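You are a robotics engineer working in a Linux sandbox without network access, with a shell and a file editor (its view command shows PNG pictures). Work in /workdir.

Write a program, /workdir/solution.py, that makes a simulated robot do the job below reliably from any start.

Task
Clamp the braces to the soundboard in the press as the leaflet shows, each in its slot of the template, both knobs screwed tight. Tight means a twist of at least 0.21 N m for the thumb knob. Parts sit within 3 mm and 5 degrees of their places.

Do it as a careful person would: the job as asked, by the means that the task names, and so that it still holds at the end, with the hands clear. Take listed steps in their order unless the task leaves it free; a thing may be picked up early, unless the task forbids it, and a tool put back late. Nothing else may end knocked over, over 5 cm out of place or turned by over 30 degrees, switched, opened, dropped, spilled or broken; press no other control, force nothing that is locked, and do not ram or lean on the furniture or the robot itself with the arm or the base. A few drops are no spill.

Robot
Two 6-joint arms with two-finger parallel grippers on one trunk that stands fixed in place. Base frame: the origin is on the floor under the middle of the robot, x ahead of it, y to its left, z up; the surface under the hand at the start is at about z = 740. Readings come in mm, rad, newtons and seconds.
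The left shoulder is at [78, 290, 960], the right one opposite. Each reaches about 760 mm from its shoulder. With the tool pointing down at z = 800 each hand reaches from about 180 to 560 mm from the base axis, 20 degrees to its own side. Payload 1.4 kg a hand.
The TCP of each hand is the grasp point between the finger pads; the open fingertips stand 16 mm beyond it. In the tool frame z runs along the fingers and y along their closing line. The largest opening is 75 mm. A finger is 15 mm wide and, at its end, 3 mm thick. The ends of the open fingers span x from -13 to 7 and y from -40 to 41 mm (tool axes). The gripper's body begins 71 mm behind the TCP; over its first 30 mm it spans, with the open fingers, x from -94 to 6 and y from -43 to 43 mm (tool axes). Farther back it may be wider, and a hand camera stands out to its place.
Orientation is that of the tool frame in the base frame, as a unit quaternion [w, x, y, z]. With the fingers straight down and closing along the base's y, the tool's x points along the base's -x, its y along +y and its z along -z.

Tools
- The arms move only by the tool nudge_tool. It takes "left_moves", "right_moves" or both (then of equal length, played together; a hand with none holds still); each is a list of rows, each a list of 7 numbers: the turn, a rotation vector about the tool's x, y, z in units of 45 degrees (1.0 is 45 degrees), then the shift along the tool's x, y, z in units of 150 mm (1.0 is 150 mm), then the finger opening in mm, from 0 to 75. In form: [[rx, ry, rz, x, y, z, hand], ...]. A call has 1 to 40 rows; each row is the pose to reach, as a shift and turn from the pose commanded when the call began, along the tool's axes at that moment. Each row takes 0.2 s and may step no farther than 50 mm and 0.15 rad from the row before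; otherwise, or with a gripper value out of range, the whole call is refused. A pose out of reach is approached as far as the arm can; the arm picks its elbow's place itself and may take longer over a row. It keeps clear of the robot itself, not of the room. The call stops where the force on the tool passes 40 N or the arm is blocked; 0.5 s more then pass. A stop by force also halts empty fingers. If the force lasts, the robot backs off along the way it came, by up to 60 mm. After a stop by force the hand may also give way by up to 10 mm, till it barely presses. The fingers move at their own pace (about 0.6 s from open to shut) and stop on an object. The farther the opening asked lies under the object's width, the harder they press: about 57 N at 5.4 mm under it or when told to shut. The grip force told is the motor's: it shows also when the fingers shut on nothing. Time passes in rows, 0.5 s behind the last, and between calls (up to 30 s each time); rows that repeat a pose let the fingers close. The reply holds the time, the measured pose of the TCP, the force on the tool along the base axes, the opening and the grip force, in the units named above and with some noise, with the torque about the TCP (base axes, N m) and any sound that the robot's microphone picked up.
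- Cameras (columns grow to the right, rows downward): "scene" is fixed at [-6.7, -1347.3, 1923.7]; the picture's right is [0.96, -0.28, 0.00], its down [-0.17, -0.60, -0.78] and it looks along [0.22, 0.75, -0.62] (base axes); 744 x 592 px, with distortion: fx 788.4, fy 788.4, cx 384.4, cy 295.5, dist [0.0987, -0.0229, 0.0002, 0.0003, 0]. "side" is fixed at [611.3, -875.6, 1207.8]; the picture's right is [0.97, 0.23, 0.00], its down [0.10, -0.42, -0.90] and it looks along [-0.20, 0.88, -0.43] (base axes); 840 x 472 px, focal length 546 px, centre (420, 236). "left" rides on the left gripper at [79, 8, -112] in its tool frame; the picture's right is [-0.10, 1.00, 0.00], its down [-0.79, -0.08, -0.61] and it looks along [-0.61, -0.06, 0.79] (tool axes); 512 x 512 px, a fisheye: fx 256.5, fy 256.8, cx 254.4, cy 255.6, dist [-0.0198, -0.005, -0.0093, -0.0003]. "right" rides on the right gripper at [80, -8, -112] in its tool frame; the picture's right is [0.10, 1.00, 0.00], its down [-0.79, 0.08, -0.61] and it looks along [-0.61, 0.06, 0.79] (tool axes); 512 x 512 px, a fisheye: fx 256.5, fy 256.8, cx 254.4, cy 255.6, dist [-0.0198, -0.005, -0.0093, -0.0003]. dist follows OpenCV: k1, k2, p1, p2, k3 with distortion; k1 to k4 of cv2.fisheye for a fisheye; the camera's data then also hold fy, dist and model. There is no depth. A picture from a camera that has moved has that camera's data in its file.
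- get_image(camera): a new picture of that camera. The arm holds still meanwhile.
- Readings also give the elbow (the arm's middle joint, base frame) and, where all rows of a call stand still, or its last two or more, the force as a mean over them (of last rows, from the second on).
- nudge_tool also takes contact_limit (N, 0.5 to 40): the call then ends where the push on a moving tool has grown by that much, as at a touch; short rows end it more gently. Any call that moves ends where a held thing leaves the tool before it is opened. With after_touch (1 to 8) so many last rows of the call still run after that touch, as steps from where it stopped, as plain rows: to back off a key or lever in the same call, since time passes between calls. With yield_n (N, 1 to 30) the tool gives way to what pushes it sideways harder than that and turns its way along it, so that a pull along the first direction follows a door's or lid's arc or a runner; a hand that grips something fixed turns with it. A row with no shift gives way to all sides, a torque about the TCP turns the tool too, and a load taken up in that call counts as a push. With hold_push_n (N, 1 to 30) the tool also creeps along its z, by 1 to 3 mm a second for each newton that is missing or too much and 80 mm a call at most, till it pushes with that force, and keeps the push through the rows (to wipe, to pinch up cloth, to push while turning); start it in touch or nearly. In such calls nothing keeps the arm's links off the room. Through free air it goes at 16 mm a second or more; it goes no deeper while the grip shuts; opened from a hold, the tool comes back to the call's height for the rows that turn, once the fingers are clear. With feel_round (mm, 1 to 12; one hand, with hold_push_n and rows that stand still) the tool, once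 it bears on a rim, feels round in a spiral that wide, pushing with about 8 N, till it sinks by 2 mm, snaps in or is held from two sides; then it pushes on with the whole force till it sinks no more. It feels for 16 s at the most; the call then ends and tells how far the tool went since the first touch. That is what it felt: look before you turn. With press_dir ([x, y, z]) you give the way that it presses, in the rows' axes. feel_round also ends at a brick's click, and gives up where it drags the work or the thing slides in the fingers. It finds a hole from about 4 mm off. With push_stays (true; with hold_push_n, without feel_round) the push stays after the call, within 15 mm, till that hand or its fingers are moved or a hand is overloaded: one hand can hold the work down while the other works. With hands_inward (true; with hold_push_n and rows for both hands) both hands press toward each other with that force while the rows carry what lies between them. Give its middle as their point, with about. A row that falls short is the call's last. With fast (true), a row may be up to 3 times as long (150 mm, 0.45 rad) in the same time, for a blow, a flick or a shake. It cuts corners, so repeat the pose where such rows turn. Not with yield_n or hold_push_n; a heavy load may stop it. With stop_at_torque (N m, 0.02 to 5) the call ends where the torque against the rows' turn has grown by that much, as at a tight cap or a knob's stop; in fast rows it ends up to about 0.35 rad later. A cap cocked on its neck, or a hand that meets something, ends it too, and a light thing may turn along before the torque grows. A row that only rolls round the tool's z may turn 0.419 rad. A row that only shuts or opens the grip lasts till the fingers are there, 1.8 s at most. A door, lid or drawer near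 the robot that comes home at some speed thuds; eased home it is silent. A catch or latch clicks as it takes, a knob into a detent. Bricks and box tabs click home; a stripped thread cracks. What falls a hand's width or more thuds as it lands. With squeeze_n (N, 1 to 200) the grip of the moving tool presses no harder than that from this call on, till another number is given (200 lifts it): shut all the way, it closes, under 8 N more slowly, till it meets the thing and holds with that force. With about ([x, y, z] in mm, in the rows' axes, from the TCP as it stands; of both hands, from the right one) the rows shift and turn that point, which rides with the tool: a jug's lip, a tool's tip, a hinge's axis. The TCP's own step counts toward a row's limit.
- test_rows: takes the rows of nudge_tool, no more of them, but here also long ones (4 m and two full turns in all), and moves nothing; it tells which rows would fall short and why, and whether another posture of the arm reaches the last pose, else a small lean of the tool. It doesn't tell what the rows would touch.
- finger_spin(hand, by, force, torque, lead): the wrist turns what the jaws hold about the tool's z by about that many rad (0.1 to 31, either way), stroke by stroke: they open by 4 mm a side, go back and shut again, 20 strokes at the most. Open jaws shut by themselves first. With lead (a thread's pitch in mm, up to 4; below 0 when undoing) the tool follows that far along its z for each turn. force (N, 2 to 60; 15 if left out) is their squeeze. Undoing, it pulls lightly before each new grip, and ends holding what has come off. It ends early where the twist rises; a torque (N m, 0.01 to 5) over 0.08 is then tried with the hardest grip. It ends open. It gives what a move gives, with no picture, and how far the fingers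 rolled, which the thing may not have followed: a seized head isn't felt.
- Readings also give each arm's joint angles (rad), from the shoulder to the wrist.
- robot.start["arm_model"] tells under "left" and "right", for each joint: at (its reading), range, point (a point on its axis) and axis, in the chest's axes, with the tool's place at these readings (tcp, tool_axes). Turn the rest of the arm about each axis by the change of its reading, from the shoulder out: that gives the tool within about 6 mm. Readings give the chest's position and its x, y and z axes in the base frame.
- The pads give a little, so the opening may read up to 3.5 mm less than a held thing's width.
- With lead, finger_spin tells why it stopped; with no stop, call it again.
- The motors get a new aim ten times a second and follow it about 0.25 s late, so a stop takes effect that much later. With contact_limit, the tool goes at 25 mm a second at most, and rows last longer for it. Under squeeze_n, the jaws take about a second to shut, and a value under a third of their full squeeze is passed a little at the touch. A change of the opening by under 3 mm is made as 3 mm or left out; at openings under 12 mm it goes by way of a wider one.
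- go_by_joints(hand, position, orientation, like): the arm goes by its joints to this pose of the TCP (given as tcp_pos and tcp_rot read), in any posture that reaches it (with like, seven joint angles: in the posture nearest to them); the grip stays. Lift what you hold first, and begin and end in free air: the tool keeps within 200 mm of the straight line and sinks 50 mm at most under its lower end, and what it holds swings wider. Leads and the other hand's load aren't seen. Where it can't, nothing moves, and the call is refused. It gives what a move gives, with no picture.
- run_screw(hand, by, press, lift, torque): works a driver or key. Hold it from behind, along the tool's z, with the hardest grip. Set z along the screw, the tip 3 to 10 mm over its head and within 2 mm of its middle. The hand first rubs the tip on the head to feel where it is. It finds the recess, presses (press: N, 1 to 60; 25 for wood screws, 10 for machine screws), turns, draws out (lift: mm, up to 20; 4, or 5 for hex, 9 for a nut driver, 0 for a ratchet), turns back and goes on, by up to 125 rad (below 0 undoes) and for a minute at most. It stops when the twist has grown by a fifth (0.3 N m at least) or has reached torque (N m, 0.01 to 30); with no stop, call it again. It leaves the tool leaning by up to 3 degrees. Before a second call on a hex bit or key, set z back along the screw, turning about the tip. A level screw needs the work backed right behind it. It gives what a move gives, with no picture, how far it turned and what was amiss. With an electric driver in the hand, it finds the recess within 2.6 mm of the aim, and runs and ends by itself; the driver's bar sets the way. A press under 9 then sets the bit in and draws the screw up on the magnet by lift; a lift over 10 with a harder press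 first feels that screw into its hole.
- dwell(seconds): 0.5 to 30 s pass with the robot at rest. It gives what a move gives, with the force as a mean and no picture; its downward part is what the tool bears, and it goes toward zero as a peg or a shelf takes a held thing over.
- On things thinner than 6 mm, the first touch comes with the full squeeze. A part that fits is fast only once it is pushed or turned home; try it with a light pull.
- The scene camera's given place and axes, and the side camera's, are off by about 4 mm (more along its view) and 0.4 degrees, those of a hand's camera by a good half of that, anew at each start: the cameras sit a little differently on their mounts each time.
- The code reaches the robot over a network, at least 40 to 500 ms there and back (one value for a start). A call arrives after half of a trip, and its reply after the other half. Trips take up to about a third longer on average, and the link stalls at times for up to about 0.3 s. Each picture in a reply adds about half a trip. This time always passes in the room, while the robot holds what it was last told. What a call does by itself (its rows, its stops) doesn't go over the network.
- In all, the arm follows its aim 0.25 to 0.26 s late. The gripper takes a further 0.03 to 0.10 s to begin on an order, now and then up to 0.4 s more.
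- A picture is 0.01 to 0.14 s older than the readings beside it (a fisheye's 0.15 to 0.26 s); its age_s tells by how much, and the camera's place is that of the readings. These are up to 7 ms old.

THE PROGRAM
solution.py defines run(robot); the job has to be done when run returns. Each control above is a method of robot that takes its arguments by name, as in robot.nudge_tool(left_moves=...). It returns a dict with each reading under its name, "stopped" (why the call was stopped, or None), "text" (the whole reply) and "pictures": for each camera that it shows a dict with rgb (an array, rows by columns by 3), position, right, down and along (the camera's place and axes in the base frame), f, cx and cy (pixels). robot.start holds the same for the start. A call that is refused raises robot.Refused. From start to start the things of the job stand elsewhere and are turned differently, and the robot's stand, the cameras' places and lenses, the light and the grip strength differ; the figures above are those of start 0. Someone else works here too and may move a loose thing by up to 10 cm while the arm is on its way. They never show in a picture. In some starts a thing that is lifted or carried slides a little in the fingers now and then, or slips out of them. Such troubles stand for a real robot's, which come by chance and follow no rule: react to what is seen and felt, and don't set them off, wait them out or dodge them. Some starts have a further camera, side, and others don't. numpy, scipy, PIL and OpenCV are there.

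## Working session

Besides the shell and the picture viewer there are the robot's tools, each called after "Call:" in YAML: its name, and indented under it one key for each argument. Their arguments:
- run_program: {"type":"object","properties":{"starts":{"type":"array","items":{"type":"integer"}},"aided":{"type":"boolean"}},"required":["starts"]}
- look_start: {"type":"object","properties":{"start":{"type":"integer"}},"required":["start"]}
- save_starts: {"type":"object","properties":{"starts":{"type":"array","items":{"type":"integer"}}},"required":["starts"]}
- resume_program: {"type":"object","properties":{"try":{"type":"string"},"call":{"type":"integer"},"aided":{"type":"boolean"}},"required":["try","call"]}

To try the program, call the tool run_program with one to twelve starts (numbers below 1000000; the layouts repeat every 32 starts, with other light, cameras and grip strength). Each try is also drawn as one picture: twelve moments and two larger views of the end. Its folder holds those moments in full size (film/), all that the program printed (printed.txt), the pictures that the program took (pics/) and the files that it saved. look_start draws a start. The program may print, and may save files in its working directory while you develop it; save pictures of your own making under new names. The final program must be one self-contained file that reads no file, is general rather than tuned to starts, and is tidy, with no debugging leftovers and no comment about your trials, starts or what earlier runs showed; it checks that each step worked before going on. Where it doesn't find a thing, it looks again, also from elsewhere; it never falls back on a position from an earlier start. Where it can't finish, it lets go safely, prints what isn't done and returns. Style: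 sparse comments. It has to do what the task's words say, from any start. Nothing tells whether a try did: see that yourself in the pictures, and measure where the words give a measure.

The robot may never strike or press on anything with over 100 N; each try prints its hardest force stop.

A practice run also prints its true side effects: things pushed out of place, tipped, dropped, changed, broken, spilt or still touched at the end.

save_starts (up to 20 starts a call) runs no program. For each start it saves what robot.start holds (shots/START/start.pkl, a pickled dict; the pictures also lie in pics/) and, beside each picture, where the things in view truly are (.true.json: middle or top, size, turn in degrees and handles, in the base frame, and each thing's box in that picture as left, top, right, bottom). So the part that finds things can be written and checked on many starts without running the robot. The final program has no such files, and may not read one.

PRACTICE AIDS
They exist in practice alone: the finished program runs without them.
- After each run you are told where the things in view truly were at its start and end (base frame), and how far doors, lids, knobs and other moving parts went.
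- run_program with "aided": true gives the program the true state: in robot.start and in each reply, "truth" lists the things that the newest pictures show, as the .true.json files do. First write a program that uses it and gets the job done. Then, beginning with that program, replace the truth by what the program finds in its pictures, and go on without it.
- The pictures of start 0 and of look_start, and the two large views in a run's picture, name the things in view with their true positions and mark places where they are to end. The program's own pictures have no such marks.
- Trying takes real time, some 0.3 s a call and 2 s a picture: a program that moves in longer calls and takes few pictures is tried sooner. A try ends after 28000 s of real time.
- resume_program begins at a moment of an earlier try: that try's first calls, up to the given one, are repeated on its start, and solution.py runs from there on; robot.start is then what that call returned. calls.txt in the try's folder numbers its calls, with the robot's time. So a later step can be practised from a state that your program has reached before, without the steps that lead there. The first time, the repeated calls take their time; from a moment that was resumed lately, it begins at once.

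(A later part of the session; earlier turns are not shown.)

```bash
cd /workdir && cat src/a_geom.py src/b_vision.py src/c_shapes.py
```

```text
"""Clamps the braces to the soundboard in the press, guided by the two hand cameras."""
import contextlib
import itertools

import cv2
import numpy as np
from scipy.interpolate import CubicSpline
from scipy.spatial.transform import Rotation

DEG = np.pi / 180
TABLE = 740.0
UP = np.array([0.0, 0.0, 1.0])


class Trouble(Exception):
    """A step that did not work out."""


# Geometry

def unit(v):
    v = np.asarray(v, float)
    return v / np.linalg.norm(v, axis=-1, keepdims=True)


def rot(v):
    return cv2.Rodrigues(np.array(v, float))[0]


def rvec(R):
    return Rotation.from_matrix(R).as_rotvec()


def rx(a):
    c, s = np.cos(a), np.sin(a)
    return np.array([[1, 0, 0], [0, c, -s], [0, s, c]])


def ry(a):
    c, s = np.cos(a), np.sin(a)
    return np.array([[c, 0, s], [0, 1, 0], [-s, 0, c]])


def rz(a):
    c, s = np.cos(a), np.sin(a)
    return np.array([[c, -s, 0], [s, c, 0], [0, 0, 1]])


def pose(R=None, p=(0, 0, 0)):
    T = np.eye(4)
    if R is not None:
        T[:3, :3] = R
    T[:3, 3] = p
    return T


def shift(x=0.0, y=0.0, z=0.0):
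    return pose(None, (x, y, z))


def flat(x=0.0, y=0.0, z=0.0, yaw=0.0):
    return pose(rz(yaw), (x, y, z))


def yaw_of(T):
    return np.arctan2(T[1, 0], T[0, 0])


def tilt_of(T):
    return np.arccos(np.clip(T[2, 2], -1, 1))


def inv(T):
    return pose(T[:3, :3].T, -T[:3, :3].T @ T[:3, 3])


def apply(T, P):
    return np.asarray(P, float) @ T[:3, :3].T + T[:3, 3]


def twist(x):
    return pose(rot(x[:3]), x[3:6])


def untwist(T):
    return np.r_[rvec(T[:3, :3]), T[:3, 3]]


def adjoint(T):
    """Carries a twist from the frame T to the frame that T is given in."""
    R, p = T[:3, :3], T[:3, 3]
    A = np.zeros((6, 6))
    A[:3, :3] = A[3:, 3:] = R
    A[3:, :3] = np.array([[0, -p[2], p[1]], [p[2], 0, -p[0]], [-p[1], p[0], 0]]) @ R
    return A


def spread(turn, move):
    """Covariance of a twist from deviations in degrees and mm."""
    return np.diag(np.r_[np.ones(3) * turn * DEG, np.ones(3) * move] ** 2)


def carried(cov, T):
    A = adjoint(T)
    return A @ cov @ A.T


def apart(A, B):
    return float(np.linalg.norm(A[:2, 3] - B[:2, 3]))


def rect(a, b, x=0.0, y=0.0, turn=0.0):
    return np.array([[-a, -b], [a, -b], [a, b], [-a, b]]) / 2 @ rz(turn)[:2, :2].T + [x, y]


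def circle(r, x=0.0, y=0.0, n=48):
    a = np.arange(n) * 2 * np.pi / n
    return np.c_[x + r * np.cos(a), y + r * np.sin(a)]


def lifted(poly, z):
    return np.c_[poly, np.full(len(poly), z)]


def resample(poly, step, gap=0.0):
    """Points along a closed polygon with their tangents, kept a gap away from its corners."""
    d = np.roll(poly, -1, 0) - poly
    seg = np.linalg.norm(d, axis=1)
    a, tan, seg = poly[seg > 1e-6], unit(d[seg > 1e-6]), seg[seg > 1e-6]
    ends = np.r_[0, np.cumsum(seg)]
    n = max(1, round(ends[-1] / step))
    s = (np.arange(n) + .5) * ends[-1] / n
    sharp = ends[:-1][(tan * np.roll(tan, 1, 0)).sum(1) < .8]
    if gap and len(sharp):
        s = s[np.abs(s[:, None] - np.r_[sharp, sharp + ends[-1]]).min(1) > gap]
    i = np.searchsorted(ends, s) - 1
    return a[i] + tan[i] * (s - ends[i])[:, None], tan[i]


# Arm kinematics

SIDE = {'left': 1, 'right': -1}
SHOULDER = {hand: np.array([60.0, 300.0 * side, 960.0]) for hand, side in SIDE.items()}
UPPER, FORE, WRIST = 264.0, float(np.hypot(245, 60)), 74.0
CRANK = float(np.arctan2(60, 245))
TOOL = np.array([44.0, 0.0, 166.3])
Q_MIN = np.array([-2.583, -1.536, 0.035, -1.536, 0.035, -2.059]) + .02
Q_MAX = np.array([3.019, 2.059, 3.054, 1.536, 3.107, 2.059]) - .02
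Q_MIN[2] = CRANK + .2
DOWN = np.diag([-1.0, 1.0, -1.0])


def chain(hand, q):
    """Tool pose, joint points and joint axes for six joint angles."""
    s = SIDE[hand]
    R = rz(-s * q[0])
    p0 = SHOULDER[hand]
    p1 = p0 + R[:, 0] * 20
    y = R[:, 1]
    R = R @ ry(q[1])
    p2 = p1 + R[:, 2] * UPPER
    R = R @ ry(q[2] - np.pi / 2)
    p3 = p2 + R @ [245, 0, 60]
    R = R @ ry(q[3] - np.pi / 2)
    p4 = p3 - R[:, 2] * WRIST
    roll = s * R[:, 0]
    R = R @ rx(s * (q[4] - np.pi / 2))
    spin = s * R[:, 2]
    R = R @ rz(s * q[5]) @ DOWN
    return pose(R, p4 + R @ TOOL), np.array([p0, p1, p2, p3, p4, p4]), np.array([-s * UP, y, y, y, roll, spin])


def joints(hand, T):
    """Joint angles for tool poses (any leading axes), and the mm of stretch that the arm has left."""
    s = SIDE[hand]
    R = T[..., :3, :3]
    w = T[..., :3, 3] - R @ TOOL - SHOULDER[hand]
    a = np.arctan2(w[..., 1], w[..., 0])
    c, n = np.cos(a)[..., None], np.sin(a)[..., None]
    out, across = c * R[..., 0, :] + n * R[..., 1, :], c * R[..., 1, :] - n * R[..., 0, :]
    pitch = np.arctan2(-out[..., 2], -R[..., 2, 2])
    roll = np.arcsin(np.clip(across[..., 2], -1, 1))
    spin = np.arctan2(-across[..., 0], across[..., 1])
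    u = np.hypot(w[..., 0], w[..., 1]) - 20 + WRIST * np.sin(pitch)
    v = w[..., 2] + WRIST * np.cos(pitch)
    d = np.hypot(u, v)
    bend = np.arccos(np.clip((d * d - UPPER ** 2 - FORE ** 2) / (2 * UPPER * FORE), -1, np.cos(.2)))
    lift = np.arctan2(u, v) - np.arctan2(FORE * np.sin(bend), UPPER + FORE * np.cos(bend))
    q = [-s * a, lift, bend + CRANK, pitch + np.pi - lift - bend - CRANK, np.pi / 2 + s * roll, s * spin]
    return np.stack(q, -1), UPPER + FORE - d


def screws(points, axes):
    return np.vstack([axes.T, np.cross(points, axes).T])


# Pictures and edges

GAMMA = 1.75


class Picture:
    """A fisheye picture. T is the camera's pose, cov its uncertainty, free the pixels that are not covered."""

    def __init__(self, data, gains=1.0):
        self.img = np.ascontiguousarray(data['rgb'] * gains, np.float32)
        self.f = np.array([data['f'], data['fy']], float)
        self.c = np.array([data['cx'], data['cy']], float)
        self.k = np.array(data['dist'], float)
        h, w = self.img.shape[:2]
        self.free = (np.hypot(*np.meshgrid(np.arange(w) - self.c[0], np.arange(h) - self.c[1])) < 1.02 * self.f[0]).astype(np.uint8)
        self.T, self.cov = np.eye(4), np.zeros((6, 6))

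    def stretch(self, angle):
        u, k = np.minimum(angle, 1.3) ** 2, self.k
        return 1 + u * (k[0] + u * (k[1] + u * (k[2] + u * k[3])))

    def lens(self, P):
        r = np.hypot(P[:, 0], P[:, 1]) + 1e-9
        angle = np.arctan2(r, P[:, 2])
        return P[:, :2] * (angle * self.stretch(angle) / r)[:, None] * self.f + self.c

    def project(self, P):
        return self.lens(apply(inv(self.T), np.reshape(P, (-1, 3))))

    def on_plane(self, uv, z):
        d = (np.reshape(uv, (-1, 2)) - self.c) / self.f
        angle = r = np.hypot(d[:, 0], d[:, 1]) + 1e-9
        for _ in range(5):
            angle = r / self.stretch(angle)
        ray = np.c_[d * (np.sin(angle) / r)[:, None], np.cos(angle)] @ self.T[:3, :3].T
        return self.T[:3, 3] + ray * ((z - self.T[2, 3]) / np.minimum(ray[:, 2], -1e-3))[:, None]

    def sample(self, uv, img=None, mode=cv2.INTER_LINEAR):
        uv = np.asarray(uv, np.float32)
        return cv2.remap(self.img if img is None else img, uv[..., 0], uv[..., 1], mode)

    def ortho(self, T, xs, ys):
        """Colours on a grid in the plane of T, and where they are seen."""
        X, Y = np.meshgrid(xs, ys)
        uv = self.project(apply(T, np.c_[X.ravel(), Y.ravel(), np.zeros(X.size)])).reshape(*X.shape, 2)
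        return self.sample(uv), self.sample(uv, self.free, cv2.INTER_NEAREST) > 0

    def shadow(self, lumps, C, grow=0):
        """The pixels covered by convex lumps of points that lie at C in the camera's frame."""
        mask = np.zeros_like(self.free)
        for points in lumps:
            uv = np.clip(self.lens(apply(C, points)), -900, 1400)
            cv2.fillConvexPoly(mask, cv2.convexHull(np.round(uv * 8).astype(np.int32)), 1, shift=3)
        return cv2.dilate(mask, cv2.getStructuringElement(cv2.MORPH_ELLIPSE, (2 * grow + 1,) * 2))

    def without(self, mask):
        pic = object.__new__(Picture)
        pic.__dict__.update(self.__dict__, free=self.free & (mask == 0))
        return pic


class Edges:
    """Points on a body's edges: place, tangent, the normals of both faces, colour step and kind."""
    OUTLINE, MARK, LINE = range(3)

    def __init__(self, P, T, N1, N2, w, kind):
        self.P, self.T, self.N1, self.N2, self.w = (np.broadcast_to(np.asarray(a, float), (len(P), 3)) for a in (P, T, N1, N2, w))
        self.kind = np.broadcast_to(kind, len(P))

    def fields(self):
        return self.P, self.T, self.N1, self.N2, self.w, self.kind

    def __add__(self, other):
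        return Edges(*map(np.concatenate, zip(self.fields(), other.fields())))

    def __getitem__(self, keep):
        return Edges(*(a[keep] for a in self.fields()))

    def raised(self, z):
        return Edges(self.P + UP * z, *self.fields()[1:])

    def coloured(self, w):
        return Edges(*self.fields()[:4], w, self.kind)


def ring(poly, z, w, kind=Edges.MARK, step=3.0, up=1.0):
    """Edges along a level polygon that has its matter on the left."""
    p, t = resample(poly, step, 1.0)
    return Edges(lifted(p, z), lifted(t, 0), UP * up, lifted(t[:, ::-1] * [1, -1], 0), w, kind)


def prism(poly, z0, z1, w, step=3.0):
    return ring(poly, z1, w, Edges.OUTLINE, step) + ring(poly, z0, w, Edges.OUTLINE, step, -1.0)


def moulded(poly, profile, w, step):
    """Silhouette edges of a body whose outline is inset by so much at each height."""
    p, t = resample(poly, step, 1.0 + profile[-1][0])
    out = lifted(t[:, ::-1] * [1, -1], 0)
    normals = [-UP] + [out * rise + UP * inward for inward, rise in unit(np.diff(profile, axis=0))] + [UP]
    rings = [Edges(lifted(p, z) - out * inset, lifted(t, 0), a, b, w, Edges.OUTLINE) for (inset, z), a, b in zip(profile, normals, normals[1:])]
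    return sum(rings[1:], rings[0])


def stroke(a, b, n, facing, out, w, kind=Edges.MARK):
    return Edges(np.linspace(a, b, n), unit(np.subtract(b, a)), facing, out, w, kind)


def block(a, b, h, foot, w):
    """Edges of an upright block with a chamfer (inset, height) round its foot; its ends get as many points as its sides."""
    edges = [stroke((x, y, foot[1] + 1.2), (x, y, h - 1.5), max(2, int(h / 1.5) - 2), (np.sign(x), 0, 0), (0, np.sign(y), 0), w, Edges.OUTLINE)
             for x, y in rect(a, b)]
    for k, (length, across, step) in enumerate([(b, a, .7), (a, b, 5)] * 2):
        out, along = rz(k * np.pi / 2).T[:2]
        slope = unit(out * foot[1] - UP * foot[0])
        for inset, z, *faces, kind in ((foot[0], 0, -UP, slope, Edges.OUTLINE), (0, foot[1], slope, out, Edges.OUTLINE), (0, h, UP, out, Edges.MARK)):
            middle, half = out * (across / 2 - inset) + UP * z, along * (length / 2 - 1.2 - inset)
            edges.append(stroke(middle - half, middle + half, int(length / step), *faces, w, kind))
    return sum(edges[1:], edges[0])


def rounded(size, middle, r, w):
    """Silhouette edges of a box with rounded edges."""
    half, edges = np.array(size) / 2 - r, []
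    for k, step in enumerate((3, 1.2, 1.2)):
        along, u, v = np.roll(np.eye(3), -k, 0)
        for angle in np.arange(15, 360, 30) * DEG:
            one, out, two = (u * np.cos(angle + d) + v * np.sin(angle + d) for d in (-15 * DEG, 0, 15 * DEG))
            centre = middle + half * np.sign(out) + r * out
            edges.append(stroke(centre - half * along, centre + half * along, int(2 * half[k] / step), one, two, w, Edges.OUTLINE))
    return sum(edges[1:], edges[0])


def locate(pic, E, C):
    """Indices, pixels, outward normals and pose derivatives of the edges that face the camera."""
    eye = inv(C)[:3, 3] - E.P
    one, two = (eye * E.N1).sum(1) > 0, (eye * E.N2).sum(1) > 0
    X = apply(C, E.P)
    uv = pic.lens(X)
    free = pic.sample(uv[None], pic.free, cv2.INTER_NEAREST)[0] > 0
    idx = np.flatnonzero(np.where(E.kind == Edges.OUTLINE, one != two, one) & free)
    X, uv = X[idx], uv[idx]
    D = np.stack([(pic.lens(X + e) - uv) / .01 for e in np.eye(3) * .01], 2) @ C[:3, :3]
    n = unit(np.einsum('nij,nj->ni', D, E.T[idx])[:, ::-1] * [1, -1] + 1e-12)
    g = np.einsum('ni,nij->nj', n, D)
    out = E.N2[idx] + E.N1[idx] * (E.kind[idx] == Edges.OUTLINE)[:, None]
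    sign = np.where((g * out).sum(1) < 0, -1.0, 1.0)[:, None]
    return idx, uv, n * sign, np.c_[np.cross(E.P[idx], g), g] * sign


def find_edges(pic, uv, n, w, line, reach):
    """Offset along n and strength of the best colour step, or dark line, near each pixel; where w is zero any step counts."""
    s = np.arange(-reach - 1.5, reach + 1.6, .5)
    grid = uv[:, None] + s[None, :, None] * n[:, None]
    along = n[:, None, ::-1] * [1, -1]
    v = sum(pic.sample(grid + k * along) for k in (-1.2, 0, 1.2)) / 3
    if reach < 4:
        level = v.mean(1, keepdims=True) + 5
        v = level * (v / level) ** GAMMA / GAMMA
    v = v[:, :-2] * .25 + v[:, 1:-1] * .5 + v[:, 2:] * .25
    step = np.where(line[:, None, None], v[:, :-4] + v[:, 4:] - 2 * v[:, 2:-2], (v[:, :-4] + v[:, 1:-3] - v[:, 3:-1] - v[:, 4:]) / 2)
    score = np.where(w.any(1)[:, None], np.einsum('nsc,nc->ns', step, w), .6 * np.linalg.norm(step, axis=2))
    s = s[3:-3]
    free = pic.sample(grid[:, 3:-3], pic.free, cv2.INTER_NEAREST) > 0
    peak = np.zeros_like(free)
    peak[:, 1:-1] = (score[:, 1:-1] >= score[:, :-2]) & (score[:, 1:-1] > score[:, 2:]) & free[:, :-2] & free[:, 2:]
    i = np.arange(len(uv))
    j = np.clip((np.where(peak, score, 0) * np.exp(-(s / reach) ** 2)).argmax(1), 1, len(s) - 2)
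    a, b, c = score[i, j - 1], score[i, j], score[i, j + 1]
    return s[j] + .25 * np.clip((a - c) / np.minimum(a - 2 * b + c, -1e-6), -1, 1), np.where(peak[i, j], b, 0)


class Fit:
    """A body's pose C in the camera's frame, found from its edges; cov is the doubt about the guess, in the body's frame."""

    def __init__(self, pic, E, guess, cov, reach=None):
        self.C, self.info, self.cov, self.good, self.share = guess, np.zeros((6, 6)), cov, 0, 0.0
        prior = np.linalg.inv(cov)
        idx, uv, n, J = locate(pic, E, guess)
        if len(idx) < 8:
            return
        if reach is None:
            reach = min(36, 2.5 * np.sqrt(np.einsum('ni,ij,nj->n', J, cov, J).mean()))
        for reach in [r for r in (36, 25, 16, 10, 6, 4) if r < reach * 1.3] + [3, 2]:
            idx, uv, n, J = locate(pic, E, self.C)
            if len(idx) < 8:
                return
            off, strength = find_edges(pic, uv, n, E.w[idx], E.kind[idx] == Edges.LINE, reach)
            so_far, x = untwist(inv(guess) @ self.C), np.zeros(6)
            for soft in (reach * .6, reach * .3, reach * .2, max(reach * .12, .4)):
                weight = (strength > 3) / (1 + ((off - J @ x) / soft) ** 2) ** 2 / max(soft, .7) ** 2
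                info = (J.T * weight) @ J
                x = np.linalg.solve(info + prior, (J.T * weight) @ off - prior @ so_far)
            self.C = self.C @ twist(x)
        good = (strength > 3) & (np.abs(off - J @ x) < .8)
        self.info, self.cov = info, np.linalg.inv(info + prior)
        self.good, self.share = int(good.sum()), float(good.mean())
        self.seen, self.hits, self.strength = idx, good, strength


# The gripper

MOUNT = {'left': twist([-0.4965, -0.5479, 1.6022, 79.5, 7.6, -112.1]), 'right': twist([-0.5336, -0.4842, 1.4160, 79.7, -7.8, -112.2])}
FINGER = np.array([[16, -3, 2.6], [6, -12, 4.5], [-12, -29, 8], [-36, -52, 18], [-45, -92, 22], [-71, -92, 25]])  # z, back edge, thickness


def box_points(low, high, step):
    axes = [np.linspace(a, b, max(2, round((b - a) / step) + 1)) for a, b in zip(low, high)]
    P = np.stack(np.meshgrid(*axes), -1).reshape(-1, 3)
    return P[(np.isclose(P, low) | np.isclose(P, high)).any(1)]


def finger_lumps(width):
    lumps = []
    for side in (1, -1):
        for a, b in zip(FINGER, FINGER[1:]):
            levels = np.linspace(a, b, 4)
            lumps.append(np.array([(x, side * (width / 2 + y), z) for z, back, thick in levels
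                                   for x in np.linspace(back, 7, 4) for y in (0, thick)]))
    return lumps


BODY = [box_points((-94, -44, -101), (7, 44, -66), 15), box_points((-75, -30, -190), (-13, 30, -101), 30)]
CAMERA = box_points((66, -22, -138), (98, 22, -107), 15)


def finger_edges(width):
    edges = []
    for side in (1, -1):
        def at(x, y, z):
            return x, side * (width / 2 + y), z
        for a, b, n, out in ((at(6.7, 3.5, 11.5), at(6.7, 7.1, -9), 10, (0, side, 0)), (at(6.7, 11.7, -21.5), at(6.7, 23, -48.5), 10, (0, side, 0)),
                             (at(6.7, .6, 15.2), at(6.7, 1.4, 15.2), 3, UP), (at(-18, 0, -1), at(-38, 1.55, -21.6), 8, (0, -side, 0))):
            edges.append(stroke(a, b, n, (.6, 0, -.8), out, (-.3, -.6, -.1)))
    return sum(edges[1:], edges[0])


def white_balance(pic, hand):
    """Channel gains that take out a hand camera's colour cast, going by the grey of the gripper's body."""
    body = pic.img[cv2.erode(pic.shadow(BODY[:1], inv(MOUNT[hand])), np.ones((25, 25))) & pic.free > 0]
    grey = body[body.max(1) < 1.6 * np.median(body.max(1))].mean(0)
    return np.array([1.05, 1.0, .92]) * grey[1] / grey


def pointing(heading, tilt=0.0, lean=0.0):
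    """Tool axes: fingers down with the camera behind, tipped ahead by tilt and to the left by lean."""
    return rz(heading) @ ry(-tilt) @ rx(lean) @ DOWN


# The things

def eared(a, b, r, tip, half, ear_r):
    """Outline of a plate with round corners and an ear at each end."""
    arc = circle(1, n=24)[:7]
    quarter = np.vstack([[tip - ear_r, half - ear_r] + ear_r * arc, [a, half], [a - r, b - r] + r * arc])
    upper = np.vstack([quarter, quarter[::-1] * [-1, 1]])
    return np.vstack([upper, -upper])


def guitar():
    radii = np.array([118.1, 118.8, 119.3, 118.7, 113.9, 102.7, 84.8, 67.5, 59.6, 55.9, 55.0, 56.1, 59.6, 66.2, 75.1, 86.4, 97.7,
                      107.5, 115.4, 120.7, 122.7, 122.2, 120.5, 119.2, 118.6])
    radii = np.r_[radii, radii[-2::-1]]
    spline = CubicSpline(np.linspace(0, 240, len(radii)), radii, bc_type='periodic')
    return spline(np.arange(240))[:, None] * circle(1, n=240)


def tabbed(body, tip, half):
    upper = body[body[:, 1] > half + 1.5]
    upper = np.vstack([[tip, half], [upper[0, 0], half], upper, [upper[-1, 0], half], [-tip, half]])
    return np.vstack([upper, upper[::-1] * [1, -1]])


def slices(outline, z0, z1, step=12.0):
    """A plate cut into convex lumps."""
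    p = np.vstack([resample(outline, 2.0)[0], outline])
    cuts = np.linspace(p[:, 0].min(), p[:, 0].max(), 2 + int(np.ptp(p[:, 0]) / step))
    strips = [p[(p[:, 0] >= a - 1) & (p[:, 0] <= b + 1)] for a, b in zip(cuts, cuts[1:])]
    return [np.vstack([lifted(s, z0), lifted(s, z1)]) for s in strips]


class Shape:
    """Edges to fit, lumps that hide what is behind, and boxes (x, y, half length, half width, top) to keep clear of."""

    def __init__(self, name, edges, lumps, boxes, outline, top, holes=(), weight=.1, squeeze=30):
        self.name, self.edges, self.lumps, self.boxes = name, edges, lumps, np.array(boxes, float)
        self.outline, self.top, self.holes, self.weight, self.squeeze = outline, top, holes, weight, squeeze
        self.grasps, self.rough = [], []
        self.ends = np.outer([1, -1], [np.clip(outline[:, 0].max(), 20, STUD) if name != 'caul' else STUD, 0, 0])


STUD, STUD_TOP, THREAD_TOP, SHANK_TOP, CAUL_LEVEL, CAUL_TOP = 131.0, 45.0, 35.5, 23.7, 18.0, 28.0
TIGHT = .33  # N m beyond the wrist's friction, well over the .21 that is asked
FOOT = (1.0, 1.5)  # inset and height of the chamfer round a brace's foot
WOOD, PALE = (1, -1, 0), (.7, -.3, 0)
SOUND_HOLE = circle(23, 46)
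HOLES = np.array([(STUD, 0, 0), (-STUD, 0, 0)])
STUD_HOLES = [circle(4.4, STUD), circle(4.4, -STUD)]
STUD_LUMPS = [np.vstack([lifted(hole, 0), lifted(hole, STUD_TOP)]) for hole in STUD_HOLES]
SLOTS = {'cross brace': [flat(88, 0, 0, 90 * DEG), flat(10, 0, 0, 90 * DEG)],
         'fan brace': [flat(-45, -34, 0, 7 * DEG), flat(-45, 0), flat(-45, 34, 0, -7 * DEG)],
         'tail block': [flat(-100, 0, 0, 90 * DEG)]}
SIZES = {'cross brace': (88, 9, 16), 'fan brace': (68, 7, 16), 'tail block': (40, 16, 16)}


def press_shape():
    outline = rect(328, 184)
    edges = ring(rect(327.8, 183.4), -1.25, WOOD, Edges.OUTLINE, 4) + ring(rect(327, 182.7), -21.5, WOOD, Edges.OUTLINE, 4, -1.0)
    edges += ring(circle(23.2, 46), 0, (-.4, -.2, 0)) + ring(guitar(), 0, (.4, .3, 0), Edges.LINE)
    boxes = [(0, 0, 164, 92, 0)] + [(s * x, 0, a, b, top) for s in (1, -1) for x, a, b, top in ((STUD, 4, 4, STUD_TOP), (154, 7, 21, 18))]
    return Shape('press', edges, slices(outline, -21, 0, 40), boxes, outline, 0, [SOUND_HOLE])


def board_shape():
    outline = tabbed(guitar(), 144, 14.1)
    edges = prism(outline, 0, 2, PALE) + ring(circle(22.9, 46.2)[::-1], 2, (.4, .2, 0), step=2.5)
    for hole in STUD_HOLES:
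        edges += ring(hole[::-1], 2, (.5, 0, 0), step=1.5)
    return Shape('soundboard', edges, slices(outline, 0, 2), [(0, 0, 120, 85, 2), (0, 0, 144, 14, 2)], outline, 2, [SOUND_HOLE], .5, 25)


def template_shape():
    outline, bright = eared(112, 60, 12.3, 144, 15, 5), (1, -.7, -.2)
    holes = [SOUND_HOLE] + [rect(SIZES[name][0] + 1.4, SIZES[name][1] + 1.4, *S[:2, 3], yaw_of(S)) for name in SLOTS for S in SLOTS[name]]
    edges = ring(outline, 7, bright)
    for hole in holes + STUD_HOLES:
        edges += ring(hole[::-1], 7, bright, step=2.5)
    return Shape('template', edges, slices(outline, 0, 7), [(0, 0, 112, 60, 7), (0, 0, 144, 15, 7)], outline, 7, holes, 1.8, 55)


def caul_shape():
    handle, haze = rect(170.5, 22), (.8, -.5, .6)
    edges = prism(eared(117.2, 50, 12.4, 160.4, 17, 5), 0, 9.8, haze) + rounded((170.6, 22.1, 24.3), UP * 21.75, 4, (1, -.5, -.5))
    for hole in STUD_HOLES:
        edges += ring(hole[::-1], 9.8, haze, step=1.5)
    boxes = [(0, 0, 117, 50, 10), (0, 0, 160, 17, 10), (0, 0, 86, 11, 34)]
    return Shape('caul', edges, slices(handle, 10, 34, 30), boxes, handle, 30, weight=3.0, squeeze=55)


def block_shape(name, a, b, h):
    outline, hue = rect(a, b), (1, -.55, -.1)
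    edges = block(a, b, h - .2, FOOT, hue) if h >= b else block(a, b - .8, h - .2, (.1, .3), hue)
    return Shape(name, edges, [np.vstack([lifted(outline, 0), lifted(outline, h)])], [(0, 0, a / 2, b / 2, h)], outline, h, squeeze=40)


def knob_shape():
    outline = circle(15.7, n=12)
    edges = moulded(circle(14.95), [(0, 5.9), (0, 15.3), (1.5, 17)], (.4, -1, .3), 1.5) + ring(circle(4.1)[::-1], 17, (.3, .3, .3), step=1.0)
    return Shape('knob', edges, [np.vstack([lifted(outline, 0), lifted(outline, 17)])], [(0, 0, 14, 14, 17)], outline, 17)


def rest_shape():
    outline = rect(164, 80, -15)
    return Shape('rest', None, slices(outline, 0, 24, 60), [(59, 0, 8, 40, 24), (-89, 0, 8, 40, 24), (-15, 0, 70, 15, 10)], outline, 24)


PRESS, BOARD, TEMPLATE, CAUL, KNOB, REST = press_shape(), board_shape(), template_shape(), caul_shape(), knob_shape(), rest_shape()
UPRIGHT = {name: block_shape(name, a, b, h) for name, (a, b, h) in SIZES.items()}
LYING = {name: block_shape(name, a, h, b) for name, (a, b, h) in SIZES.items() if b < h}
SMALL = [KNOB, *UPRIGHT.values(), *LYING.values()]
```

```bash
cd /workdir && cat src/d_arm.py src/e_find.py
```

```text
# The arms

class Model:
    """Where a hand truly is: the read chain with a displaced base, joint offsets, sag, gains and a camera mount."""
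    DOUBT = np.r_[np.array([1, 1, 2]) * DEG, 8, 8, 8, np.array([2.5] * 5 + [1, 1, 4, 4] + [.2] * 6 + [.2] * 3) * DEG, .7, .7, .7]
    PLAY = np.array([.13, .04, .04, .06, .13, .13]) * DEG

    def __init__(self, hand):
        self.hand, self.mount = hand, MOUNT[hand]
        self.par, self.cov = np.zeros(len(self.DOUBT)), np.diag(self.DOUBT ** 2)

    def load(self, q):
        """Gravity's torque on each joint, roughly."""
        T, p, axes = chain(self.hand, q)
        centres = np.array([(p[1] + p[2]) / 2, (p[2] + p[3]) / 2, p[3], p[4] + 40 * T[:3, 2]])
        masses = np.array([[1.2, 1, .4, 1], [0, 1, .4, 1], [0, 0, 0, 1], [0, 0, 0, 1]]) / 1000
        arms = centres[None] - p[1:5, None]
        return np.r_[0, ((axes[1:5, 1:2] * arms[..., 0] - axes[1:5, 0:1] * arms[..., 1]) * masses).sum(1), 0]

    def terms(self, q):
        return np.c_[np.eye(6)[:, 1:], np.diag(self.load(q))[:, 1:5], np.diag(q - [0, .8, 1.3, .7, 1.57, 0])]

    def base(self):
        return shift(*SHOULDER[self.hand]) @ twist(self.par[:6]) @ shift(*-SHOULDER[self.hand])

    def chain(self, q):
        T, p, axes = chain(self.hand, q + self.terms(q) @ self.par[6:-6])
        base = self.base()
        return base @ T, screws(apply(base, p), axes @ base[:3, :3].T)

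    def tool(self, q):
        return self.chain(q)[0]

    def eye(self):
        return self.mount @ twist(self.par[-6:])

    def camera(self, q):
        """The camera's pose, its derivatives by the parameters, and its scatter from play, as twists in the room."""
        T, S = self.chain(q)
        T = T @ self.eye()
        J = np.c_[adjoint(shift(*SHOULDER[self.hand])), S @ self.terms(q), adjoint(T)]
        return T, J, (S * self.PLAY ** 2) @ S.T + carried(spread(.04, .2), T)

    def solve(self, T):
        """The joint readings at which the tool is at T, or as near as the arm gets."""
        q = np.clip(joints(self.hand, T)[0], Q_MIN, Q_MAX)
        for _ in range(3):
            q = np.clip(joints(self.hand, T @ inv(self.tool(q)) @ chain(self.hand, q)[0])[0], Q_MIN, Q_MAX)
        return q


def calibrate(models, views, press):
    """Fits both arms' models and the press's place to views (hand, joints, fit, z); those with a z only tell level and height."""
    n = len(Model.DOUBT)
    prior = np.diag(np.r_[Model.DOUBT, Model.DOUBT, .3, 100, 100] ** -2.0)
    for _ in range(3):
        H, g = prior.copy(), -prior @ np.r_[models['left'].par, models['right'].par, 0, 0, 0]
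        for hand, q, fit, z in views:
            T, J, scatter = models[hand].camera(q)
            seen = T @ fit.C
            X = press if z is None else flat(*seen[:2, 3], z, yaw_of(seen))
            A = adjoint(inv(X))
            cov = A @ scatter @ A.T + np.linalg.inv(fit.info + np.linalg.inv(spread(20, 200)))
            if z is not None:
                cov += spread(np.array([.15, .15, 60]), [500, 500, .6])
            D = np.zeros((6, 2 * n + 3))
            D[:, (0 if hand == 'left' else n):][:, :n] = A @ J
            D[2:5, -3:] = -np.eye(3) * (z is None)
            r, W = untwist(inv(X) @ seen), np.linalg.inv(cov)
            predicted = cov + A @ J @ models[hand].cov @ J.T @ A.T
            W /= max(1, r @ np.linalg.solve(predicted, r) / 20)
            H += D.T @ W @ D
            g -= D.T @ W @ r
        cov = np.linalg.inv(H)
        x = cov @ g
        for hand, at in (('left', 0), ('right', n)):
            models[hand].par += x[at:at + n]
        press = press @ flat(x[-2], x[-1], 0, x[-3])
    cov = np.linalg.inv(H[:-3, :-3])
    models['left'].cov, models['right'].cov = cov[:n, :n], cov[n:, n:]
    return press


class Arm:
    """Moves one arm by its joints and leads each of them past its friction."""
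    SCATTER = np.array([.1, .16, .26, .2, .13, .13]) * DEG
    FRICTION, LOAD_FRICTION, SAG = np.array([[.49, .47, .69, .57, .76, .64], [0, .97, 0, 3.9, 5, 0], [0, .22, .22, .9, 5.5, 0]]) * DEG
    GIVE = np.array([0, .56, .85, 4.5, 4.6, 4.5]) * DEG / 1000
    SUBSETS = [np.array(s, bool) for s in itertools.product((0, 1), repeat=6)]

    def __init__(self, robot, hand):
        self.robot, self.hand, self.model = robot, hand, Model(hand)
        self.drag, self.bias = np.zeros(6), np.zeros(6)
        self.opening, self.held, self.fingers = 75.0, None, []
        self.gains = white_balance(Picture(robot.start['pictures'][hand]), hand)
        self.note(robot.start)
        self.aim = self.q.copy()

    def note(self, reply):
        q = np.array(reply[self.hand + '_joint angles'], float)[[0, 1, 3, 4, 5, 6]]
        T, points, axes = chain(self.hand, q)
        J = np.cross(axes, T[:3, 3] - points).T
        miss = reply[self.hand + '_tcp_pos'] - T[:3, 3]
        self.q = q + np.linalg.solve(J.T @ J + np.eye(6) * 300 ** 2, J.T @ miss)
        self.width = float(reply[self.hand + '_width'])
        self.force, self.torque = np.array(reply[self.hand + '_force']), np.array(reply[self.hand + '_ft_torque'])

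    def tool(self):
        return self.model.tool(self.q)

    def stretched(self):
        """Whether the elbow is so nearly straight that it is slow to take up a new aim."""
        return self.q[2] < CRANK + 36 * DEG

    def holds(self):
        return bool(self.held) and self.width > self.held.grasp.span - 5

    def twist_about(self, point):
        """The torque on the tool about the vertical through a point."""
        return self.torque[2] + np.cross(self.tool()[:3, 3] - point, self.force)[2] / 1000

    def anchor(self):
        """Sets the commanded pose to the present one; only in free air."""
        q = np.clip(self.q, Q_MIN, Q_MAX)
        T = chain(self.hand, q)[0]
        x, y, z, w = Rotation.from_matrix(T[:3, :3]).as_quat().tolist()
        self.note(self.robot.go_by_joints(hand=self.hand, position=T[:3, 3].tolist(), orientation=[w, x, y, z], like=np.insert(q, 2, 0).tolist()))
        self.aim = q

    def send(self, aims, pace=1.0, **options):
        """Plays joint aims, with rows in between where a step would be too long."""
        path, last = [], self.aim
        for aim in np.clip(aims, Q_MIN, Q_MAX):
            poses = [chain(self.hand, q)[0] for q in np.linspace(last, aim, 5)]
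            steps = np.array([untwist(inv(a) @ b) for a, b in zip(poses, poses[1:])])
            n = 4 * max(np.linalg.norm(steps[:, :3], axis=1).max() / .135, np.linalg.norm(steps[:, 3:], axis=1).max() / 44) / pace
            path += list(np.linspace(last, aim, int(n) + 2)[1:])
            last = aim
        while path:
            back, rows = inv(chain(self.hand, self.aim)[0]), []
            for q in path[:40]:
                x = untwist(back @ chain(self.hand, q)[0])
                if np.linalg.norm(x[:3]) > 2.9:
                    break
                rows.append([*(x[:3] / (45 * DEG)).tolist(), *(x[3:] / 150).tolist(), float(self.opening)])
            reply = self.robot.nudge_tool(**{self.hand + '_moves': rows}, **options)
            self.note(reply)
            self.aim, path = path[len(rows) - 1], path[len(rows):]
            if reply['stopped'] or 'out of reach' in reply['text']:
                self.aim = self.q.copy()
                raise Trouble(f"the {self.hand} arm was stopped: {reply['stopped'] or 'out of reach'}")

    def led(self, q, way=0):
        """The aim that drags the joints to q while they move the given way, or rests them there."""
        load = self.model.load(q)
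        aim = q + way * (self.FRICTION + self.LOAD_FRICTION * np.abs(load) + self.drag) - self.SAG * load + self.bias
        if self.held:
            T, points, axes = chain(self.hand, q)
            aim += self.GIVE * self.held.shape.weight * np.cross(axes, (T @ self.held.X)[:3, 3] - points)[:, 2]
        return aim

    def leading(self, path):
        """Aims for joint waypoints, with the friction taken up beforehand."""
        aims, last = [], self.q
        for q in path:
            way = np.sign(q - last) * (np.abs(q - last) > .02 * DEG)
            aims += [self.led(last + (q - last) * .02, way), self.led(q, way)]
            last = q
        return aims, way

    def follow(self, path, pace=1.0, learn=True):
        start, (aims, way), repeats = self.q, self.leading(path), 3 if self.stretched() else 1
        self.send(aims + [aims[-1]] * repeats + [self.led(path[-1])] * repeats, pace)
        if learn:
            stuck = np.abs(self.q - start) < .3 * np.abs(path[-1] - start)
            miss = np.clip(path[-1] - self.q + .15 * DEG * way * stuck, -.5 * DEG, .5 * DEG)
            self.drag = np.clip(self.drag + .12 * miss * way, -.25 * DEG, .6 * DEG)
            self.bias = np.clip(self.bias + .18 * miss * np.abs(way), -DEG, DEG)

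    def relax(self):
        """Stops pushing on whatever is in the way."""
        self.send([self.led(self.q)] * 2)

    def line(self, T, step=25.0):
        start = self.tool()
        turn, move = rvec(T[:3, :3] @ start[:3, :3].T), T[:3, 3] - start[:3, 3]
        n = 1 + int(max(np.linalg.norm(move) / step, np.linalg.norm(turn) / .2))
        return [self.model.solve(pose(rot(turn * k / n) @ start[:3, :3], start[:3, 3] + move * k / n)) for k in range(1, n + 1)]

    def rise(self, height, pace=.25):
        self.follow(self.line(shift(z=height) @ self.tool()), pace)

    def dipped(self, q, depth):
        """The joint angles that put the tool lower by the shoulder alone."""
        T, S = self.model.chain(q)
        return q - np.eye(6)[1] * depth / (adjoint(shift(*-T[:3, 3])) @ S)[5, 1]

    def motion(self, points):
        """Where points of the tool's frame are, how they move with the joints, and how the tool turns."""
        T, S = self.model.chain(self.q)
        P = apply(T, points)
        return P, np.stack([S[3:] + np.cross(S[:3].T, p).T for p in P]), S[:3]

    def mend(self, measure, within, tries):
        """Creeps, by the joints that do it best, till the error is small; measure gives it with its derivative."""
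        for k in range(tries):
            error, J = measure()
            if np.linalg.norm(error) < within * (1 + .6 * k / tries):
                break
            options = []
            for use in self.SUBSETS[1:]:
                step = np.zeros(6)
                step[use] = np.linalg.solve(J[:, use].T @ J[:, use] + np.eye(use.sum()) * 60, J[:, use].T @ error)
                step = np.clip(self.q + step, Q_MIN, Q_MAX) - self.q
                options.append((np.sum((error - J @ step) ** 2) + .6 * np.sum((J[:, use] * self.SCATTER[use]) ** 2), step))
            left, step = min(options, key=lambda o: o[0])
            if left > error @ error:
                break
            self.follow([self.q + step], .3)

    def settle(self, goal, within=1.0, weights=(.4, .4, .5, 1, 1, .8), tries=4):
        """Brings the fingertips to their place; the weights are per degree and per mm."""
        tip, W = np.array([[0, 0, 12.0]]), np.asarray(weights) / [DEG, DEG, DEG, 1, 1, 1]

        def measure():
            P, J, turn = self.motion(tip)
            return W * np.r_[rvec(goal[:3, :3] @ self.tool()[:3, :3].T), (apply(goal, tip) - P)[0]], W[:, None] * np.vstack([turn, J[0]])

        self.mend(measure, within, tries)

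    def grip(self, opening, **options):
        self.opening = float(np.clip(opening, 0, 75))
        self.send([self.aim if self.stretched() else self.led(self.q)] * 2, **options)

    def look(self):
        """A picture from this hand's camera, with the gripper masked."""
        pic = Picture(self.robot.get_image(camera=self.hand)['pictures'][self.hand], self.gains)
        pic.q, pic.hand = self.q.copy(), self.hand
        if self.width > 70 and len(self.fingers) < 7:
            self.learn_mount(pic)
        self.place_camera(pic)
        return pic.without(pic.shadow(finger_lumps(self.width) + BODY, inv(self.model.mount), 2))

    def place_camera(self, pic):
        pic.T, J, scatter = self.model.camera(pic.q)
        pic.cov = J @ self.model.cov @ J.T + scatter

    def learn_mount(self, pic):
        mount = MOUNT[self.hand]
        fit = Fit(pic, finger_edges(self.width), inv(mount), carried(spread(.2, 1.7), mount))
        if fit.share > .7:
            self.fingers.append(untwist(mount @ fit.C))
            self.model.mount = inv(twist(np.median(self.fingers, 0))) @ mount


# Finding things

def table_green(pic):
    img = pic.img[pic.free > 0]
    green = img[(img[:, 1] > 1.12 * img[:, 0]) & (img[:, 1] > 1.05 * img[:, 2])]
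    return np.median(green, 0) if len(green) > 300 else np.array([55.0, 85.0, 60.0])


def ramp(value, middle, half):
    return np.clip((value - middle) / half, -1, 1)


def orange(img, green):
    return ramp((img[..., 0] - img[..., 1]) / (img[..., 0] + img[..., 1] + 30), .24, .06)


def wooden(img, green):
    return np.minimum(ramp((img[..., 0] - img[..., 1]) / green[1], .12, .12), -orange(img, green))


def pale(img, green):
    red, level, blue = np.log((img + 4) / (green + 4)).transpose(2, 0, 1)
    return np.minimum(ramp(level - 2 * (red - blue), -.78, .15), ramp(red - level, .28, .06))


def stencil(shape, yaw, cell):
    """Weights that like the shape's colour within its outline and dislike it around and in its holes."""
    half = int((np.linalg.norm(shape.outline, axis=1).max() + 16) / cell)

    def filled(polys):
        mask = np.zeros((2 * half + 1,) * 2, np.uint8)
        cv2.fillPoly(mask, [np.round((p @ rz(yaw)[:2, :2].T / cell + half) * 8).astype(np.int32) for p in polys], 1, shift=3)
        return mask

    body, holes = filled([shape.outline]), filled(shape.holes)
    around = cv2.dilate(body, np.ones((7, 7), np.uint8)) - body
    return sum(k * m.astype(np.float32) / max(1, m.sum()) for k, m in ((.5, body - holes), (-.35, around), (-.15, holes)))


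def guesses(pic, shape, z, cue, count=4, cell=4.0):
    """The most likely level poses of a large thing that stands at height z."""
    xs, ys = np.arange(100, 900, cell), np.arange(-760, 760, cell)
    img, seen = pic.ortho(shift(z=z + shape.top), xs, ys)
    votes = (cue(img, table_green(pic)) * seen).astype(np.float32)
    found = []
    for yaw in np.arange(0, 360, 6) * DEG:
        _, score, _, (i, j) = cv2.minMaxLoc(cv2.filter2D(votes, -1, stencil(shape, yaw, cell), borderType=cv2.BORDER_CONSTANT))
        found.append((score, flat(xs[i], ys[j], z, yaw)))
    best = []
    for score, X in sorted(found, key=lambda f: -f[0]):
        if score > .3 and all(apart(X, B) > 25 or abs(yaw_of(inv(B) @ X)) > 20 * DEG for B in best):
            best.append(X)
    return best[:count]


def fit_at(pic, edges, X, doubt):
    """Fits edges near the pose X in the room; the fit's X is the pose as this arm's model sees it."""
    fit = Fit(pic, edges, inv(pic.T) @ X, doubt + carried(pic.cov, inv(X)))
    fit.X = pic.T @ fit.C
    return fit


def on_table(move, turn, height=.3):
    return spread(np.array([.1, .1, turn]), np.array([move, move, height]))


def levelled(X, z):
    return flat(X[0, 3], X[1, 3], z, yaw_of(X))


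def search(pic, shape, z, cue):
    fits = [fit_at(pic, shape.edges, X, on_table(5, 3)) for X in guesses(pic, shape, z, cue)]
    fits = [f for f in fits if f.share > .55 and f.good > .25 * len(shape.edges.P) / 2]
    return max(fits, key=lambda f: f.good * f.share, default=None)


# Redness and blueness of the things, as logarithms against the mat's colour.
PALETTE = {'mat': [(0, 0), (.06, -.08)], 'knob': [(.24, .17)], 'holder': [(.45, .12), (.56, .04)], 'template': [(1.15, -.9)],
           'cross brace': [(.38, -.12), (.46, -.27)], 'fan brace': [(.62, -.23), (.69, -.38), (.78, -.6)],
           'tail block': [(.8, -.05), (.92, -.18), (1.02, -.35)]}


def stuff(pic):
    """For each name in the palette, the pixels that have its colour."""
    img = np.log((cv2.GaussianBlur(pic.img, (0, 0), .9) + 4) / (table_green(pic) + 4)).astype(np.float32)
    red, blue = img[..., 0] - img[..., 1], img[..., 2] - img[..., 1]
    gaps = np.array([np.min([(red - r) ** 2 + (blue - b) ** 2 for r, b in hues], 0) for hues in PALETTE.values()])
    nearest = gaps.argmin(0)
    masks = {name: (nearest == k).astype(np.uint8) for k, name in enumerate(PALETTE)}
    masks['knob'] &= img[..., 1] < 0
    return masks


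def moments(pic, pixels, z):
    """Level pose, length and width of a patch that is taken to lie at height z."""
    P = pic.on_plane(pixels, z)[:, :2]
    spreads, axes = np.linalg.eigh(np.cov(P.T))
    return flat(*P.mean(0), z, np.arctan2(axes[1, 1], axes[0, 1])), *np.sqrt(12 * np.abs(spreads[::-1]))


def patches(pic, mask):
    mask = cv2.morphologyEx(cv2.morphologyEx(mask, cv2.MORPH_OPEN, np.ones((3, 3))), cv2.MORPH_CLOSE, np.ones((5, 5)))
    count, labels, stats, _ = cv2.connectedComponentsWithStats(mask & pic.free, connectivity=4)
    return [(labels == k).astype(np.uint8) for k in range(1, count) if 50 < stats[k, 4] < 20000]


def judged(pic, masks, shape, fit):
    """Gives a fit its merit: how well the shape's colour fills its silhouette and ends there, and how its top's edges agree."""
    body = pic.shadow(shape.lumps, fit.C)
    inner, rim, outer = (op(body, np.ones((k, k))) & pic.free for op, k in ((cv2.erode, 3), (cv2.dilate, 5), (cv2.dilate, 11)))
    fit.shape, fit.merit, around = shape, 0.0, outer - rim
    if fit.good >= 15 and inner.sum() > 20:
        filled, spilt = ((masks[shape.name] & part).sum() / inner.sum() for part in (inner, around))
        top = fit.hits[shape.edges.P[fit.seen, 2] > shape.top - 1]
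        fit.merit = (.55 * filled + .35 * top.sum() / max(1, len(top)) + .1 * fit.share - 1.5 * spilt) * (.35 + .65 * (body & pic.free).sum() / body.sum())
        ground = masks['mat'] if shape is KNOB else masks['mat'] | masks['holder']
        fit.merit *= min(1, .3 + (ground & around).sum() / max(1, around.sum()))
    return fit


def fit_patch(pic, masks, shape, patch):
    """Fits a small part, on the mat or in the holder, to a patch of its colour."""
    around = cv2.dilate(patch, np.ones((9, 9)))
    in_holder = shape.name in SIZES and (around & masks['holder']).sum() > 1.5 * (around & masks['mat']).sum()
    z, doubt = (TABLE + 4, 1.2) if in_holder else (TABLE, .4)
    goal = moments(pic, cv2.findNonZero(patch), z + shape.top / 2)[0]
    X = levelled(goal, z)
    for _ in range(3):
        body = pic.shadow(shape.lumps, inv(pic.T) @ X) & pic.free
        if body.sum() > 20:
            now = moments(pic, cv2.findNonZero(body), z + shape.top / 2)[0]
            turn = (yaw_of(goal) - yaw_of(now) + np.pi / 2) % np.pi - np.pi / 2
            X = shift(*goal[:3, 3] - now[:3, 3]) @ X @ flat(yaw=turn * (shape is not KNOB))
    return judged(pic, masks, shape, fit_at(pic, shape.edges, X, on_table(1.5, 2, doubt)))


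def foot_side(pic, fit, shape):
    """Whether a lying brace, seen from its side, has its foot towards +y or -y: the chamfer there makes a second crease."""
    eye, ys, misfits = inv(fit.C)[:3, 3], np.arange(-11, 12.5, .25), {}
    near, run = np.sign(eye[1]), (abs(eye[1]) - 8) / (eye[2] - shape.top)
    profile = pic.ortho(fit.X @ shift(z=shape.top), np.arange(-24, 25.), near * ys)[0].mean(1)
    for foot, steps in ((near, [-7.7, 8.3 - FOOT[1], 8.1 + FOOT[0] * run]), (-near, [-7.5, 8.1])):
        bands = [np.c_[np.ones(len(ys)), np.tanh((ys[:, None] - steps - offset) / blur)] for offset in np.arange(-2, 2, .1) for blur in (.7, .9, 1.1, 1.3)]
        misfits[foot] = len(steps) * min(np.linalg.lstsq(B, profile, rcond=None)[1].sum() for B in bands)
    return min(misfits, key=misfits.get)


def find_small(pic, masks):
    fits = []
    for name in [KNOB.name, *SIZES]:
        for patch in patches(pic, masks[name]):
            X, length, width = moments(pic, cv2.findNonZero(patch), TABLE + 10)
            if X[0, 3] > 170 and np.linalg.norm(pic.T[:3, 3] - X[:3, 3]) < 480 and width < 55:
                fits += [fit_patch(pic, masks, s, patch) for s in SMALL if s.name == name and .45 < length / np.ptp(s.outline[:, 0]) < 1.9]
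    kept = []
    for fit in sorted(fits, key=lambda f: -f.merit):
        if fit.merit > .55 and all(apart(fit.X, k.X) > 14 for k in kept):
            kept.append(fit)
    return kept


def stray(pic, X):
    """The level pose of a brace that covers the orange of the template at X; None if none does."""
    xs, ys, top = np.arange(-106, 107.), np.arange(-55, 56.), X @ shift(z=TEMPLATE.top)
    img, seen = pic.without(pic.shadow(STUD_LUMPS, inv(pic.T) @ X, 3)).ortho(top, xs, ys)
    holes = np.zeros(seen.shape, np.uint8)
    cv2.fillPoly(holes, [np.round((hole - (xs[0], ys[0])) * 8).astype(np.int32) for hole in TEMPLATE.holes], 1, shift=3)
    bare = seen & (cv2.dilate(holes, np.ones((3, 3))) == 0)
    pale = np.log((img[..., 1] + img[..., 2] + 8) / (img[..., 0] + 8))
    odd = bare & ((pale > np.median(pale[bare]) + .2) | (img[..., 0] < .4 * np.median(img[bare, 0])))
    odd = cv2.morphologyEx(odd.astype(np.uint8), cv2.MORPH_OPEN, np.ones((2, 2)))
    labels = cv2.connectedComponents(cv2.dilate(odd, np.ones((13, 13))))[1] * odd
    if odd.sum() < 40:
        return None
    rows, columns = np.nonzero(labels == 1 + np.bincount(labels.ravel())[1:].argmax())
    uv = pic.project(apply(top, np.c_[xs[columns], ys[rows], 0 * rows]))
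    return levelled(moments(pic, uv, top[2, 3] + 6)[0], top[2, 3])
```

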